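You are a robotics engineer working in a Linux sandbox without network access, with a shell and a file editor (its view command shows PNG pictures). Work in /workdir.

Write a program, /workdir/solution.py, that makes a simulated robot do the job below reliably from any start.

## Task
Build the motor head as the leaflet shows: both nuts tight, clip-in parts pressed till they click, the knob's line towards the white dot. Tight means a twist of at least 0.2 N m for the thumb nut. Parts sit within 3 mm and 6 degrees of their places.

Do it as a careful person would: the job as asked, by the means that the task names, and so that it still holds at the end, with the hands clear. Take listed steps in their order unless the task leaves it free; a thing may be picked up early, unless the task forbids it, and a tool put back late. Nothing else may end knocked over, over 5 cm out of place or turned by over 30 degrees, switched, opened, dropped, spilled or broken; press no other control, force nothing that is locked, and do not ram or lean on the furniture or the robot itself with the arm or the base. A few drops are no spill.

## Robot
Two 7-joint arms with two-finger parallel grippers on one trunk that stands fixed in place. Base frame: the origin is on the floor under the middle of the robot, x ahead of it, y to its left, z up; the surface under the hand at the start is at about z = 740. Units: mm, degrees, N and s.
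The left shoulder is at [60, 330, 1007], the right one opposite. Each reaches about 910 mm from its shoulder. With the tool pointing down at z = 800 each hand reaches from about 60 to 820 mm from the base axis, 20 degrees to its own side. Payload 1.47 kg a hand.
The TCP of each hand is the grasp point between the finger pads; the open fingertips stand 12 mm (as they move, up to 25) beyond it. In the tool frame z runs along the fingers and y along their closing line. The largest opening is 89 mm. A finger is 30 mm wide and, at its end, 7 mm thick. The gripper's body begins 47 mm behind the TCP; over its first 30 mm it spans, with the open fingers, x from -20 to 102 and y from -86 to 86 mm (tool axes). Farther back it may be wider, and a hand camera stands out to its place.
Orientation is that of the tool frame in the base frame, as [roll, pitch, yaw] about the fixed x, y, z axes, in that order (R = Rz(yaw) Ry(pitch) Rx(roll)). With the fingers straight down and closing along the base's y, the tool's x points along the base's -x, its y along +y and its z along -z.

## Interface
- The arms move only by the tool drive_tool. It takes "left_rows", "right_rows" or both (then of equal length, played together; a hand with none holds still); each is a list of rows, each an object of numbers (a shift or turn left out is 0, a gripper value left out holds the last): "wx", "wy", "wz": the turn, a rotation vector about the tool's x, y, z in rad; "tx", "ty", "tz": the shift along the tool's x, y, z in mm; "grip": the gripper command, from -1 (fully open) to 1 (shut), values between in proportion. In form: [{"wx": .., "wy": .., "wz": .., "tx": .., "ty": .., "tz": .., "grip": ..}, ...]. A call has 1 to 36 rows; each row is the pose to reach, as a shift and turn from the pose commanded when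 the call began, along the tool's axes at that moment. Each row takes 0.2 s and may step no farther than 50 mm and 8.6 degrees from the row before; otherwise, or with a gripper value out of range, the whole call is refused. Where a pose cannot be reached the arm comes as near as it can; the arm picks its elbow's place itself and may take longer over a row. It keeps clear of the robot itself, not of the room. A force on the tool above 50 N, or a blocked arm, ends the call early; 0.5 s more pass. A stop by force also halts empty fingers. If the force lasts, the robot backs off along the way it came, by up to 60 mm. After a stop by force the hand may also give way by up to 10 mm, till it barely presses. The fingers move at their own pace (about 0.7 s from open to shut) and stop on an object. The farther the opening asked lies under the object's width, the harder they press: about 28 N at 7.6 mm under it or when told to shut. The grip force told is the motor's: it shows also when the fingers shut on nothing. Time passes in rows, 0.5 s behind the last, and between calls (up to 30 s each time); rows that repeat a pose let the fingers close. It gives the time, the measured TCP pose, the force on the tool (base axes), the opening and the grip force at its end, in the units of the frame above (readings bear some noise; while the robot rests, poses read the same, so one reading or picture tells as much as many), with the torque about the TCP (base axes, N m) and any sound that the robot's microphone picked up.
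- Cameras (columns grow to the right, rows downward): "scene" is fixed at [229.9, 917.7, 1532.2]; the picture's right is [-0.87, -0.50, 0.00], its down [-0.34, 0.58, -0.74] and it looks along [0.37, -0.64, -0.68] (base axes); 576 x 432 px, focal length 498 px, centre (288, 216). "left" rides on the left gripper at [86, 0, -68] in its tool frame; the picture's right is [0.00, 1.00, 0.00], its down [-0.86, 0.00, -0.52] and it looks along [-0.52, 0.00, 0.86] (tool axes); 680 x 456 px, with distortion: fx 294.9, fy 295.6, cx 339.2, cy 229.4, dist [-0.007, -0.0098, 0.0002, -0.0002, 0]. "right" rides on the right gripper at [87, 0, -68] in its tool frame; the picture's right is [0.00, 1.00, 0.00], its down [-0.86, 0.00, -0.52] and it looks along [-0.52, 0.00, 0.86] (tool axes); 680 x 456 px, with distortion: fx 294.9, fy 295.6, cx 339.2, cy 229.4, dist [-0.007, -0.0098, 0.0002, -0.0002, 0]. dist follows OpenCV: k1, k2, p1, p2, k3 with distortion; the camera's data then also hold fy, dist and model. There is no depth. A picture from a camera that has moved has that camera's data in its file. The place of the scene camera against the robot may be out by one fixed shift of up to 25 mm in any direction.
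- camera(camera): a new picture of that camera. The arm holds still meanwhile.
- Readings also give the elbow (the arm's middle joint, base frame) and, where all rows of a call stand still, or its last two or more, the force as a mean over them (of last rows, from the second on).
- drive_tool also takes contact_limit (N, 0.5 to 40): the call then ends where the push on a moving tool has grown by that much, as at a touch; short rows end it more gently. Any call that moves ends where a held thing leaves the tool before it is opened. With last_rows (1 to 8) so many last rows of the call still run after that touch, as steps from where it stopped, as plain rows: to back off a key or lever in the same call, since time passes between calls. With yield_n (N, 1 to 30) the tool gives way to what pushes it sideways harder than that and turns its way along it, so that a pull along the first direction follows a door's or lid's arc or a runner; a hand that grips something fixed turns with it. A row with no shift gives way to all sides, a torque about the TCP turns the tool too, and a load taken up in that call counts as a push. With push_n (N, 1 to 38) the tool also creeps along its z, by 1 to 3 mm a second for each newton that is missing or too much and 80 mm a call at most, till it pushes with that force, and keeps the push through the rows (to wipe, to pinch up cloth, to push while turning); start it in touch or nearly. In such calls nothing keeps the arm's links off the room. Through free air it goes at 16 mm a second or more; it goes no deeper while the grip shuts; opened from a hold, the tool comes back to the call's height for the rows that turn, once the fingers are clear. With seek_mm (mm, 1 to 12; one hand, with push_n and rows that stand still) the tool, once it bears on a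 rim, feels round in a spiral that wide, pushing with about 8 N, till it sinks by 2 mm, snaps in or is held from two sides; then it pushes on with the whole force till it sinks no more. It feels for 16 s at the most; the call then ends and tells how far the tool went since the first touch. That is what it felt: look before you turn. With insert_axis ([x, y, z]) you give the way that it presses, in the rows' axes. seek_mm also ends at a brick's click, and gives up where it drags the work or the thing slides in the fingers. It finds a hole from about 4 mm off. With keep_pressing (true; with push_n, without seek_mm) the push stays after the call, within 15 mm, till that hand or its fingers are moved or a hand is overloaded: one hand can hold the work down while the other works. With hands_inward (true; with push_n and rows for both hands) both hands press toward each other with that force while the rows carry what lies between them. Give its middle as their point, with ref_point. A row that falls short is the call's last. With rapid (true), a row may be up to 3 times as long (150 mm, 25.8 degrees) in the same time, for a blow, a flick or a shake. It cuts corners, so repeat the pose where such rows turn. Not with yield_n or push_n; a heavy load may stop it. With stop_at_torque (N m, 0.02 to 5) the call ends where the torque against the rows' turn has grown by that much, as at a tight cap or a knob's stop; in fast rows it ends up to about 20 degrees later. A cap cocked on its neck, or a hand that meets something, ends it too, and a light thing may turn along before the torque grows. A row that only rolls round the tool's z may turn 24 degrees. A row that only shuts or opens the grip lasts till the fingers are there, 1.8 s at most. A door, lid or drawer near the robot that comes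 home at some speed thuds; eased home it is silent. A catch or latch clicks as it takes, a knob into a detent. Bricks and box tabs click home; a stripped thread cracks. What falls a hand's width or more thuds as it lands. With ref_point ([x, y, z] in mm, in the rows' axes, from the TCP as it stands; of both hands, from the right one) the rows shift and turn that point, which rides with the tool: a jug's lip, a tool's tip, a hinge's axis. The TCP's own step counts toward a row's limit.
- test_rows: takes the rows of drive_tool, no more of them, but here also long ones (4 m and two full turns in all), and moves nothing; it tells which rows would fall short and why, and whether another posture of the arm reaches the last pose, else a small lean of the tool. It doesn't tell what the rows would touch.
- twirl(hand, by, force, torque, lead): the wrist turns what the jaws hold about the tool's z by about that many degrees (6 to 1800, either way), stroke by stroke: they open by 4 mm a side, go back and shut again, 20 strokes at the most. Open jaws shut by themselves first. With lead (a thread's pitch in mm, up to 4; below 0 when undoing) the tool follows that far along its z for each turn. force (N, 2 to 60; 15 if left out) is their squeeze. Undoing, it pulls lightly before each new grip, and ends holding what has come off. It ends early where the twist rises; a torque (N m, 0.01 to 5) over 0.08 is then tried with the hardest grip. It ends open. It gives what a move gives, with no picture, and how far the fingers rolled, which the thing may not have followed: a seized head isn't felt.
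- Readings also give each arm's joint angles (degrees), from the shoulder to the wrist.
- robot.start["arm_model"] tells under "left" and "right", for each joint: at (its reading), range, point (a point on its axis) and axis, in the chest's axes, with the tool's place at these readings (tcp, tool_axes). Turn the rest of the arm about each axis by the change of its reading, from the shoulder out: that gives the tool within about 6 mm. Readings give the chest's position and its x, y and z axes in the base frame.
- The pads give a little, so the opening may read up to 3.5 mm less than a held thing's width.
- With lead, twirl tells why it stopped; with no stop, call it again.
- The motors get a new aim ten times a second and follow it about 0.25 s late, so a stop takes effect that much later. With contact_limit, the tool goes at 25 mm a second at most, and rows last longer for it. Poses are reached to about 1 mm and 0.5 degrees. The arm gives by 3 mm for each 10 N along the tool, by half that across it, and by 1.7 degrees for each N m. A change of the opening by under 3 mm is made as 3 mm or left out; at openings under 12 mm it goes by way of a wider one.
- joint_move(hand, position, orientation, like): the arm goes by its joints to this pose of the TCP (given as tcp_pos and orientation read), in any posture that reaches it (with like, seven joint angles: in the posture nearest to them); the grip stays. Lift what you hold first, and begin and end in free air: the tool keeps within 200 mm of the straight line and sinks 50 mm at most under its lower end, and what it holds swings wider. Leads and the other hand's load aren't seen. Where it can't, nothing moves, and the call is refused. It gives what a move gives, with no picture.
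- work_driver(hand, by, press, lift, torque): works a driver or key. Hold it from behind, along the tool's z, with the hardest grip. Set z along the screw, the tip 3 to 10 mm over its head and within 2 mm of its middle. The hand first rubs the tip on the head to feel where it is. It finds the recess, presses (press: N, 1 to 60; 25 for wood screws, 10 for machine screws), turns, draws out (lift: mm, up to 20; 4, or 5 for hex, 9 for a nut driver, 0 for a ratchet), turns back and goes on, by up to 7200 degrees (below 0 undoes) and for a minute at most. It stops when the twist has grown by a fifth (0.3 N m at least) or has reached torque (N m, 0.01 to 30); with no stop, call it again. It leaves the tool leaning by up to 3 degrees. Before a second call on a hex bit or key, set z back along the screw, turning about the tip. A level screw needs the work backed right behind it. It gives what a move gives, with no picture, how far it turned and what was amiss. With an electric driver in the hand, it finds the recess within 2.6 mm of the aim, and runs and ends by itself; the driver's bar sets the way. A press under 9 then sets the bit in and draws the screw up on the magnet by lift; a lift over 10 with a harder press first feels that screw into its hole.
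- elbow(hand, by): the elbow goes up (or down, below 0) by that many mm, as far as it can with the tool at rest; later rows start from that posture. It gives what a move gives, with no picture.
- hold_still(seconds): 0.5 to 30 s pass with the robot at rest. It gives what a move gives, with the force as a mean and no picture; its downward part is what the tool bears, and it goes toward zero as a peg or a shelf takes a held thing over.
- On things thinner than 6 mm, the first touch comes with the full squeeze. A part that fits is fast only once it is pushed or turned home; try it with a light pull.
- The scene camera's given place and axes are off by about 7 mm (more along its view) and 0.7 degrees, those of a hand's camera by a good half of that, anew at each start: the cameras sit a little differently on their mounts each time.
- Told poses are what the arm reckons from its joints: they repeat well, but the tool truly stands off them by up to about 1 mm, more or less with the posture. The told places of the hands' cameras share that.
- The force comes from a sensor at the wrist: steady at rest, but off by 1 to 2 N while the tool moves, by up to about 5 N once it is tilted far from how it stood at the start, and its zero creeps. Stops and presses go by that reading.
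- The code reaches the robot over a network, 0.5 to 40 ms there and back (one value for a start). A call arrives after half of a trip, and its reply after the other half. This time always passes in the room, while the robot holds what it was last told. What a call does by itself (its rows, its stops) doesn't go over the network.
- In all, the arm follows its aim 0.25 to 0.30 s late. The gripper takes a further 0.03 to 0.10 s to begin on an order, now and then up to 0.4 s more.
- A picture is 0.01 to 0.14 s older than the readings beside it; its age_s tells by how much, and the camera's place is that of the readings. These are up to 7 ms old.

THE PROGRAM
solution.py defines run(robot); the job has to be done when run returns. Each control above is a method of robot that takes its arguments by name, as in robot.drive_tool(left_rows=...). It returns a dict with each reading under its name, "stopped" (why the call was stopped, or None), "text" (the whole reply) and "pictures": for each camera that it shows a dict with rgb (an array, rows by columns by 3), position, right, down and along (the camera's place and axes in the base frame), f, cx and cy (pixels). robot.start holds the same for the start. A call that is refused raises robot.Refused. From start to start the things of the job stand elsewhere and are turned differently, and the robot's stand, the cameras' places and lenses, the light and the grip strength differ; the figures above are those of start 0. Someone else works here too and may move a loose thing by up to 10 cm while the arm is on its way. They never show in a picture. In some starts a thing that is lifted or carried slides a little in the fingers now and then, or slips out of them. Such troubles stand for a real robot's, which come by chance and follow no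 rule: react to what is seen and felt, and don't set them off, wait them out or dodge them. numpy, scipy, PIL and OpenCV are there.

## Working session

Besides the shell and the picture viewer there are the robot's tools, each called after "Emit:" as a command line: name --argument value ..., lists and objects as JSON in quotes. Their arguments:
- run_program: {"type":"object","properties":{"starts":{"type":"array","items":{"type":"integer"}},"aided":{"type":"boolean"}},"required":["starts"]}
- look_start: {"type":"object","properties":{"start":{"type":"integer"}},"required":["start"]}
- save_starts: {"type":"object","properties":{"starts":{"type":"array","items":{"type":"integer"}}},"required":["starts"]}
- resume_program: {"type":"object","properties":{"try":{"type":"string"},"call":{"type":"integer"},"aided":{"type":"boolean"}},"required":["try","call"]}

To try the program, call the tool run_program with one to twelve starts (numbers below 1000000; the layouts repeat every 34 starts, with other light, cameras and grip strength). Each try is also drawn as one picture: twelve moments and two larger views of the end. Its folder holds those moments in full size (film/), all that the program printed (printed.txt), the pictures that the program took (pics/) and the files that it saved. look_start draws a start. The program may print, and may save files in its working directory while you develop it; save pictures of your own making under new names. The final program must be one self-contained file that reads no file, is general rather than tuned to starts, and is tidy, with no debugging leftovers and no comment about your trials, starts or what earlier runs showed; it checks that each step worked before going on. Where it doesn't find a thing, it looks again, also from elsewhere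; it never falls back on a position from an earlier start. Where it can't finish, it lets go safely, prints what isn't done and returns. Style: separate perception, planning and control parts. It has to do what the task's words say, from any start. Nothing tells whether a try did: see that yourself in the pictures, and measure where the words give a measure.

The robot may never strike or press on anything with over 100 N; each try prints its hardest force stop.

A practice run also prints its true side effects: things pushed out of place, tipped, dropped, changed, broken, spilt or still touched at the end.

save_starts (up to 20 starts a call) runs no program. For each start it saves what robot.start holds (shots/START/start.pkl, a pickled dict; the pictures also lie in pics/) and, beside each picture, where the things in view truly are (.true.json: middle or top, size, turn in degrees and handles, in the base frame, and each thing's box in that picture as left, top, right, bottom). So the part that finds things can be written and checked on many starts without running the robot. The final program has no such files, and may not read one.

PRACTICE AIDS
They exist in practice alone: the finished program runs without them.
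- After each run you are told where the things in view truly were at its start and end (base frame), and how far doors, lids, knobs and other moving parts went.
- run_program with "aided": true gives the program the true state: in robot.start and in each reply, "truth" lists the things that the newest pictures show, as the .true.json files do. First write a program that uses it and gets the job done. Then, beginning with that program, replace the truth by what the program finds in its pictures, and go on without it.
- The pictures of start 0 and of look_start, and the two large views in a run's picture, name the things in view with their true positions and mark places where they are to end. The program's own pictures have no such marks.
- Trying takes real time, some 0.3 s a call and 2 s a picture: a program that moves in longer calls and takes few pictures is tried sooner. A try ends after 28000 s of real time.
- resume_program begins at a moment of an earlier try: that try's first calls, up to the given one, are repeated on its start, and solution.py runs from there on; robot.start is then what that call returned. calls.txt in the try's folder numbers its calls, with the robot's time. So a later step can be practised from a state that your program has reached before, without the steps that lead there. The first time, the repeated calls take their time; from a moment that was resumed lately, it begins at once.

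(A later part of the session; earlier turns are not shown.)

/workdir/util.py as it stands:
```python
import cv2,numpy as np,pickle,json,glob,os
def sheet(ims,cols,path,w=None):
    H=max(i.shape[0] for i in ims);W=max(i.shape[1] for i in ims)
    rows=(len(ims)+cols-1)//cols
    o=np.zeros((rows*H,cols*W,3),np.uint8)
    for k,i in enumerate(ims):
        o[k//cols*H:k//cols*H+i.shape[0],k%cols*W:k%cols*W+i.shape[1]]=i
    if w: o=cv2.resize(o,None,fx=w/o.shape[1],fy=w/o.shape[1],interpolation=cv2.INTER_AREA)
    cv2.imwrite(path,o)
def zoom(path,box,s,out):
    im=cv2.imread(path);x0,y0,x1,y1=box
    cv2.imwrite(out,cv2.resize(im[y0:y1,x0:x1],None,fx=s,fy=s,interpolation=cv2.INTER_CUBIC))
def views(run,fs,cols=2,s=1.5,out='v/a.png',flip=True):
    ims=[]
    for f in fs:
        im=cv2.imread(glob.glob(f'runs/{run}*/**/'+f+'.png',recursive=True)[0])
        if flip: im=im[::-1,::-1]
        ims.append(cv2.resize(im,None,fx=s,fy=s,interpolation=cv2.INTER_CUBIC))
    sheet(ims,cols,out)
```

View /workdir/v/a.png

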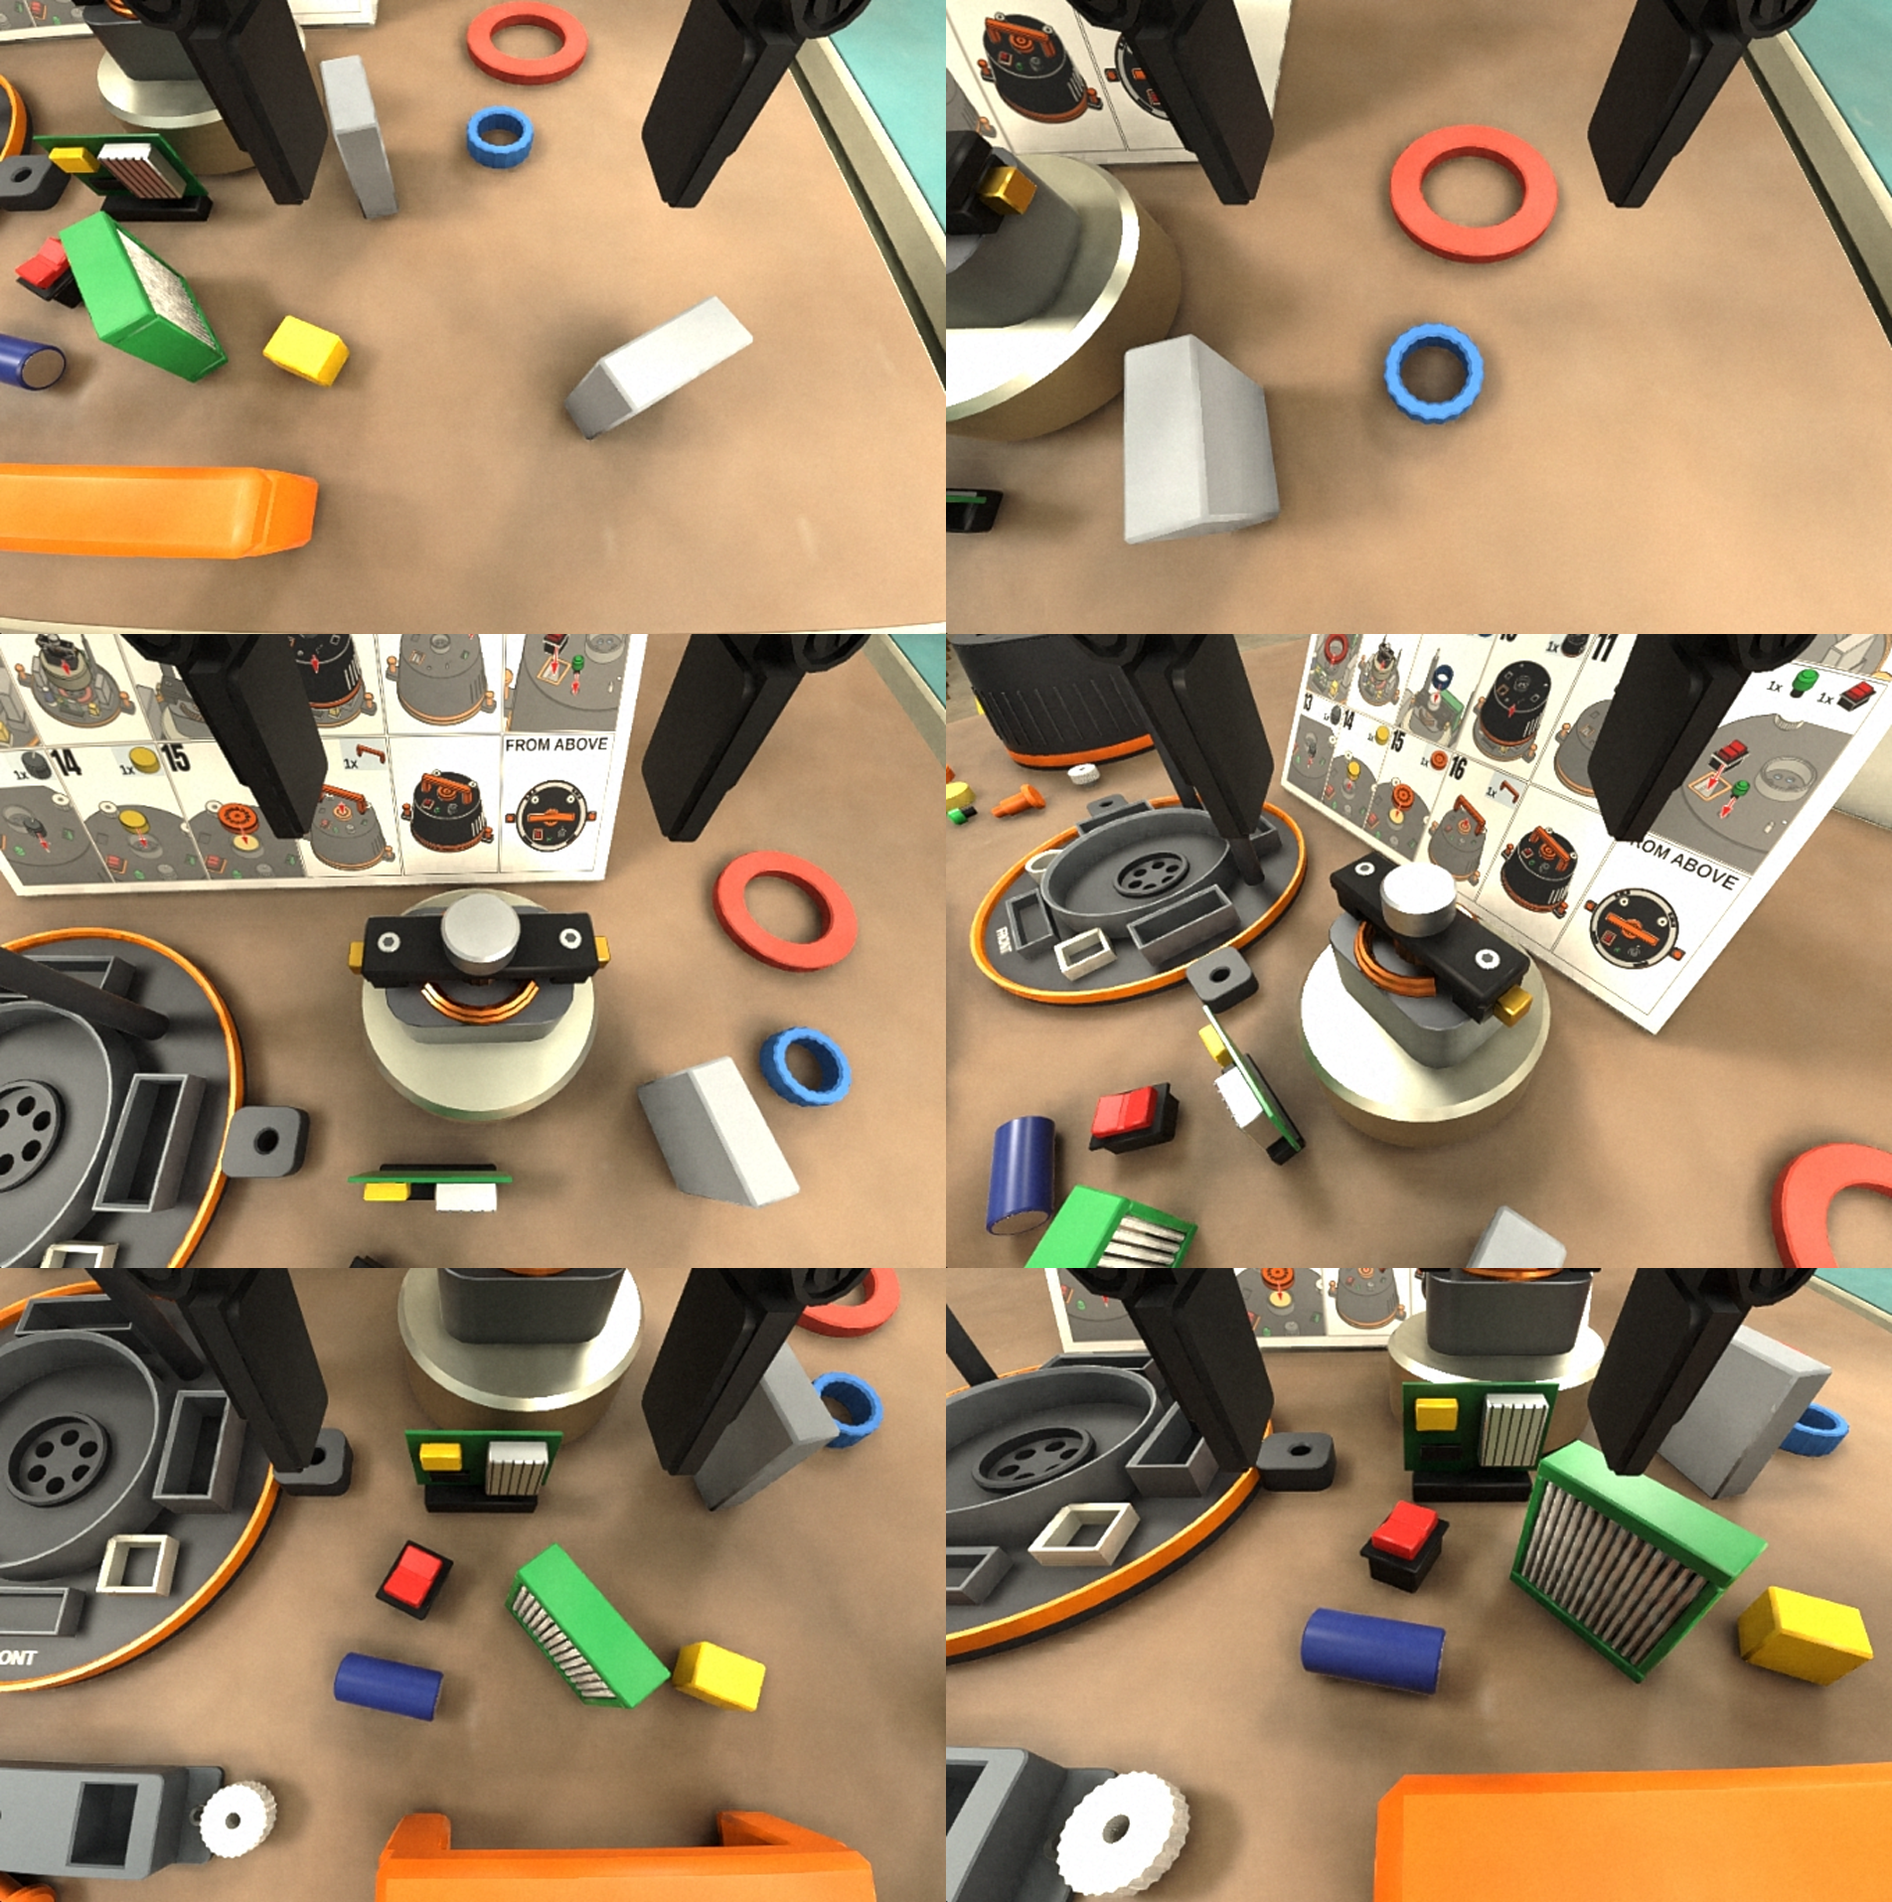

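View /workdir/v/b.png

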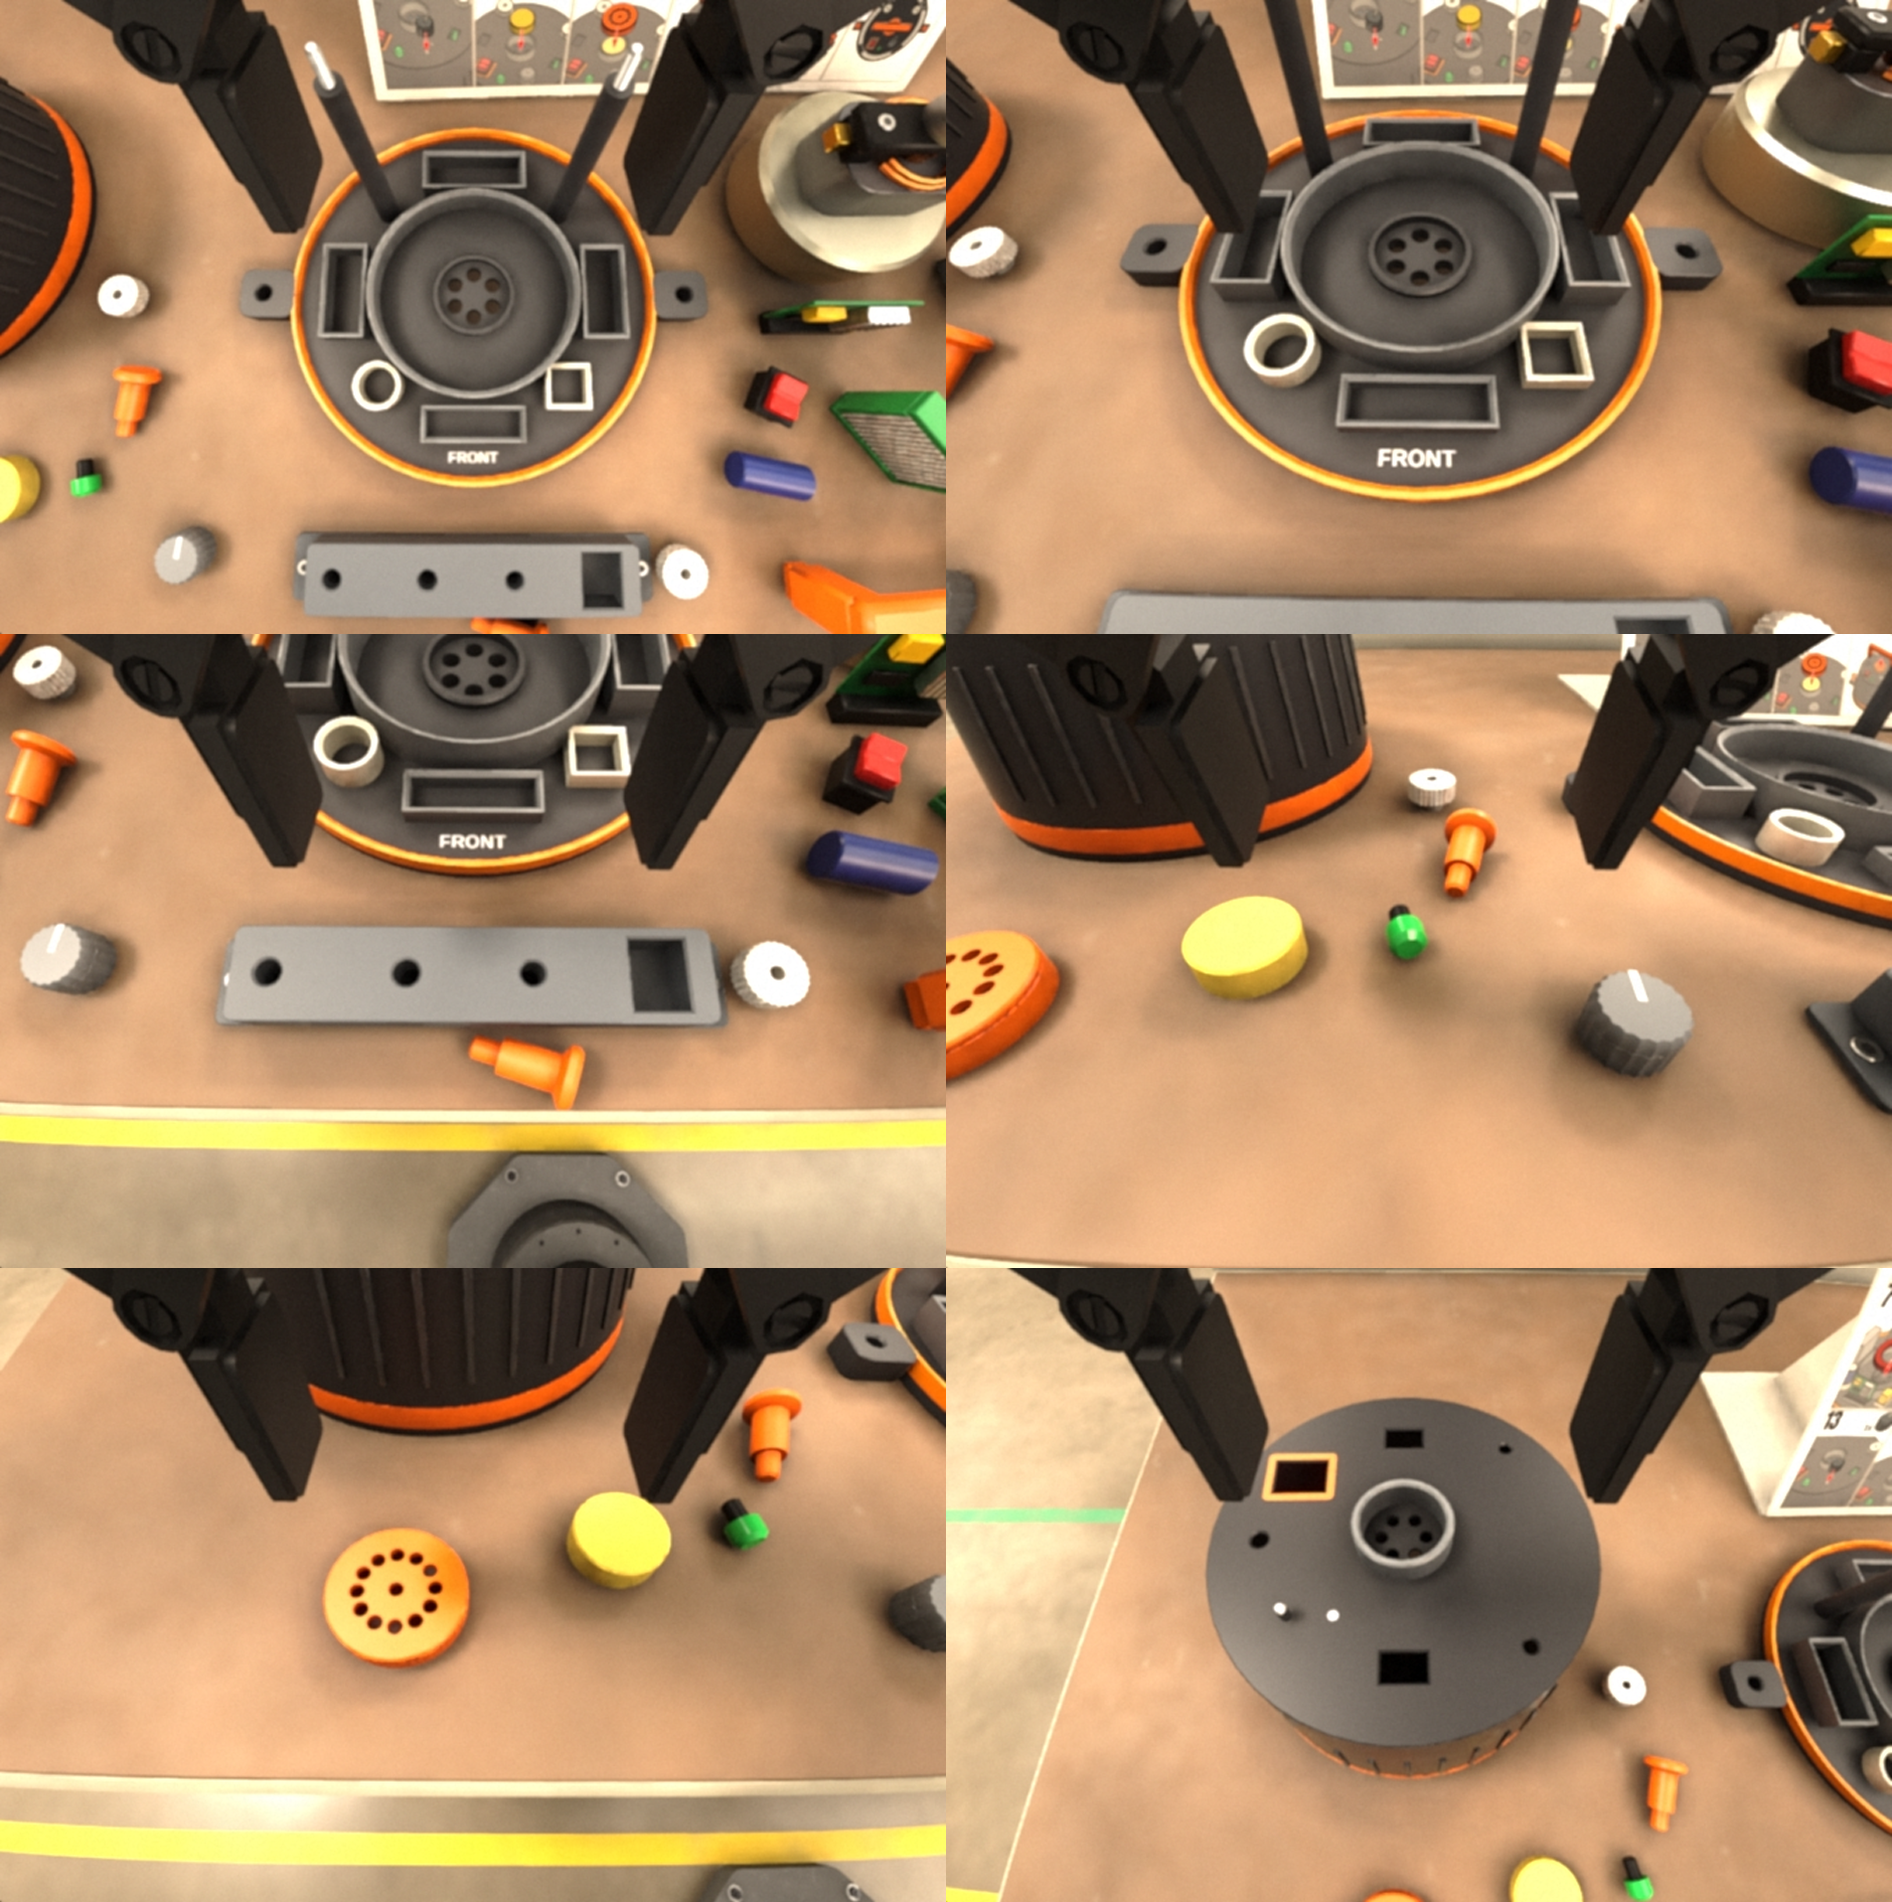

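```bash
cd /workdir; python3 - <<'E'
import json,collections,numpy as np,pickle
S=collections.defaultdict(lambda:collections.defaultdict(list)); P=collections.defaultdict(list)
for s in range(34):
    T={}
    for c in ('scene','left','right'):
        for t in json.load(open(f'/workdir/shots/{s}/pics/000_{c}.true.json'))['things']:
            T[(t['name'],tuple(t['centre']))]=t
    for t in T.values():
        S[t['name']][(t['tilt'],tuple(t['size']),t['centre'][2])].append(s)
        x,y,_=t['centre'];P[t['name']].append((x,y,np.hypot(x-60,y-330),np.hypot(x-60,y+330)))
for n in S:
    p=np.array(P[n]);print(n,'x',p[:,0].min(),p[:,0].max(),'y',p[:,1].min(),p[:,1].max(),'dL',p[:,2].min().round(),p[:,2].max().round(),'best',p[:,2:].min(1).max().round())
    for k,v in S[n].items(): print('   ',k,len(v),v if len(v)<14 else '')
for s in range(0,34,3):
    d=pickle.load(open(f'shots/{s}/start.pkl','rb'));print(s,d['left_tcp_pos'],d['right_tcp_pos'],d['chest position'],d['pictures']['left']['f'],d['pictures']['right']['f'],d['pictures']['left']['dist'],d['left_joint angles'])
E
python3 -c "
from util import *
for k in range(3):
  ims=[]
  for i in range(k*12,min(34,k*12+12)):
    a=cv2.imread(f'shots/{i}/pics/000_left.png')[40:340][::-1,::-1];b=cv2.imread(f'shots/{i}/pics/000_right.png')[40:340,120:560][::-1,::-1]
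    im=np.hstack([a,b]).copy();cv2.putText(im,str(i),(5,290),0,1,(0,0,255),2);ims.append(im)
  sheet(ims,2,f'v/s{k}.png',w=2000)
"
```

```text
head deck x 587.0 698.0 y 81.0 318.0 dL 534.0 655.0 best 655.0
    (0, (320.0, 247.0, 156.0), 818.0) 34 
motor gasket x 612.0 904.0 y -397.0 -46.0 dL 786.0 1052.0 best 851.0
    (0, (92.0, 92.0, 10.0), 745.0) 34 
built motor x 631.0 750.0 y -196.0 27.0 dL 700.0 855.0 best 754.0
    (0, (129.0, 129.0, 113.0), 796.0) 34 
motor mount x 436.0 901.0 y -413.0 116.0 dL 476.0 1014.0 best 869.0
    (0, (42.0, 42.0, 15.0), 747.0) 34 
exhaust filter x 420.0 889.0 y -440.0 52.0 dL 591.0 953.0 best 862.0
    (0, (64.0, 20.0, 60.0), 770.0) 34 
head cover x 620.0 786.0 y 433.0 730.0 dL 598.0 801.0 best 801.0
    (0, (236.0, 236.0, 149.0), 814.0) 34 
air filter pad x 411.0 672.0 y 267.0 798.0 dL 366.0 614.0 best 614.0
    (0, (41.0, 41.0, 15.0), 747.0) 34 
silencer block x 402.0 898.0 y -455.0 12.0 dL 471.0 983.0 best 851.0
    (0, (22.0, 56.0, 66.0), 773.0) 68 
cord post x 378.0 735.0 y -140.0 558.0 dL 328.0 708.0 best 675.0
    (80, (25.0, 25.0, 45.0), 749.0) 54 
    (84, (25.0, 25.0, 45.0), 749.0) 2 [1, 20]
    (0, (25.0, 25.0, 45.0), 772.0) 9 [7, 12, 18, 24, 25, 26, 28, 28, 30]
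    (90, (25.0, 25.0, 45.0), 748.0) 1 [14]
    (98, (25.0, 25.0, 45.0), 756.0) 1 [14]
    (112, (25.0, 25.0, 45.0), 749.0) 1 [29]
speed board x 384.0 810.0 y -383.0 100.0 dL 465.0 1035.0 best 752.0
    (0, (68.0, 16.0, 56.0), 768.0) 7 [0, 7, 21, 23, 24, 28, 33]
    (90, (68.0, 16.0, 56.0), 748.0) 27 
round capacitor x 376.0 860.0 y -358.0 215.0 dL 397.0 941.0 best 840.0
    (90, (22.0, 22.0, 46.0), 751.0) 31 
    (0, (22.0, 22.0, 46.0), 763.0) 3 [13, 16, 26]
square relay x 394.0 889.0 y -328.0 250.0 dL 429.0 969.0 best 845.0
    (90, (22.0, 22.0, 30.0), 751.0) 33 
    (0, (22.0, 22.0, 30.0), 755.0) 1 [11]
thumb nut x 378.0 765.0 y -221.0 585.0 dL 326.0 852.0 best 728.0
    (0, (27.0, 27.0, 18.0), 749.0) 67 
red rocker x 389.0 389.0 y 164.0 164.0 dL 369.0 369.0 best 369.0
    (0, (26.0, 33.0, 26.0), 753.0) 1 [16]
0 [429.0, 173.4, 1033.5] [432.6, -164.2, 1003.6] [0.0, -0.1, 1006.9] 294.9 294.9 [-0.007  -0.0098  0.0002 -0.0002  0.    ] [39.4, -15.6, -14.4, 121.5, -4.0, 73.6, -153.4]
3 [428.7, 174.7, 1060.8] [430.5, -170.8, 1031.7] [0.0, -0.0, 1006.9] 294.9 294.9 [-0.007  -0.0098  0.0002 -0.0002  0.    ] [39.4, -16.0, -14.4, 117.5, -4.0, 78.0, -153.5]
6 [437.0, 153.3, 990.1] [434.8, -160.9, 1041.9] [-0.2, 0.0, 1006.9] 294.9 294.9 [-0.007  -0.0098  0.0002 -0.0002  0.    ] [39.4, -11.3, -13.3, 124.9, -2.9, 66.2, -152.5]
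9 [449.5, 295.7, 1052.1] [442.0, -136.0, 1036.6] [-0.0, -0.1, 1007.2] 294.9 294.9 [-0.007  -0.0098  0.0002 -0.0002  0.    ] [69.0, -30.6, -50.4, 119.4, -23.3, 81.9, -153.7]
12 [543.8, 183.9, 981.9] [435.3, -158.0, 1028.5] [-0.1, -0.1, 1006.9] 294.9 294.9 [-0.007  -0.0098  0.0002 -0.0002  0.    ] [125.7, -32.4, -93.6, 105.1, -33.5, 75.3, -139.0]
15 [437.7, 152.8, 1062.8] [408.2, -218.5, 1027.4] [0.1, 0.1, 1007.0] 294.9 294.9 [-0.007  -0.0098  0.0002 -0.0002  0.    ] [40.1, -12.5, -13.2, 114.1, -3.1, 78.1, -152.2]
18 [414.1, 206.5, 1031.8] [437.6, -150.5, 986.9] [0.2, 0.1, 1007.1] 294.9 294.9 [-0.007  -0.0098  0.0002 -0.0002  0.    ] [38.1, -21.1, -16.1, 126.4, -6.0, 74.0, -155.3]
21 [385.6, 67.5, 1073.5] [431.6, -277.7, 996.4] [0.0, -0.1, 1006.9] 294.9 294.9 [-0.007  -0.0098  0.0002 -0.0002  0.    ] [33.5, -11.9, 4.8, 112.0, 1.0, 79.8, -142.0]
24 [445.9, 123.5, 1034.2] [422.4, -189.4, 1015.0] [-0.1, 0.0, 1007.0] 294.9 294.9 [-0.007  -0.0098  0.0002 -0.0002  0.    ] [52.2, -8.8, -22.4, 114.7, -3.4, 73.3, -149.0]
27 [441.3, 139.8, 1066.0] [405.1, -224.2, 1073.1] [-0.0, -0.0, 1006.8] 294.9 294.9 [-0.007  -0.0098  0.0002 -0.0002  0.    ] [51.5, -11.3, -22.5, 111.7, -4.4, 78.8, -149.7]
30 [577.8, 206.3, 983.2] [430.0, -171.2, 1068.3] [-0.1, -0.0, 1007.0] 294.9 294.9 [-0.007  -0.0098  0.0002 -0.0002  0.    ] [129.9, -40.6, -95.1, 97.6, -41.1, 80.9, -138.9]
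33 [388.8, 45.9, 1090.8] [358.1, -293.9, 1090.3] [0.1, 0.1, 1007.0] 294.9 294.9 [-0.007  -0.0098  0.0002 -0.0002  0.    ] [36.4, -8.4, 4.1, 105.7, 0.6, 82.7, -139.7]
```

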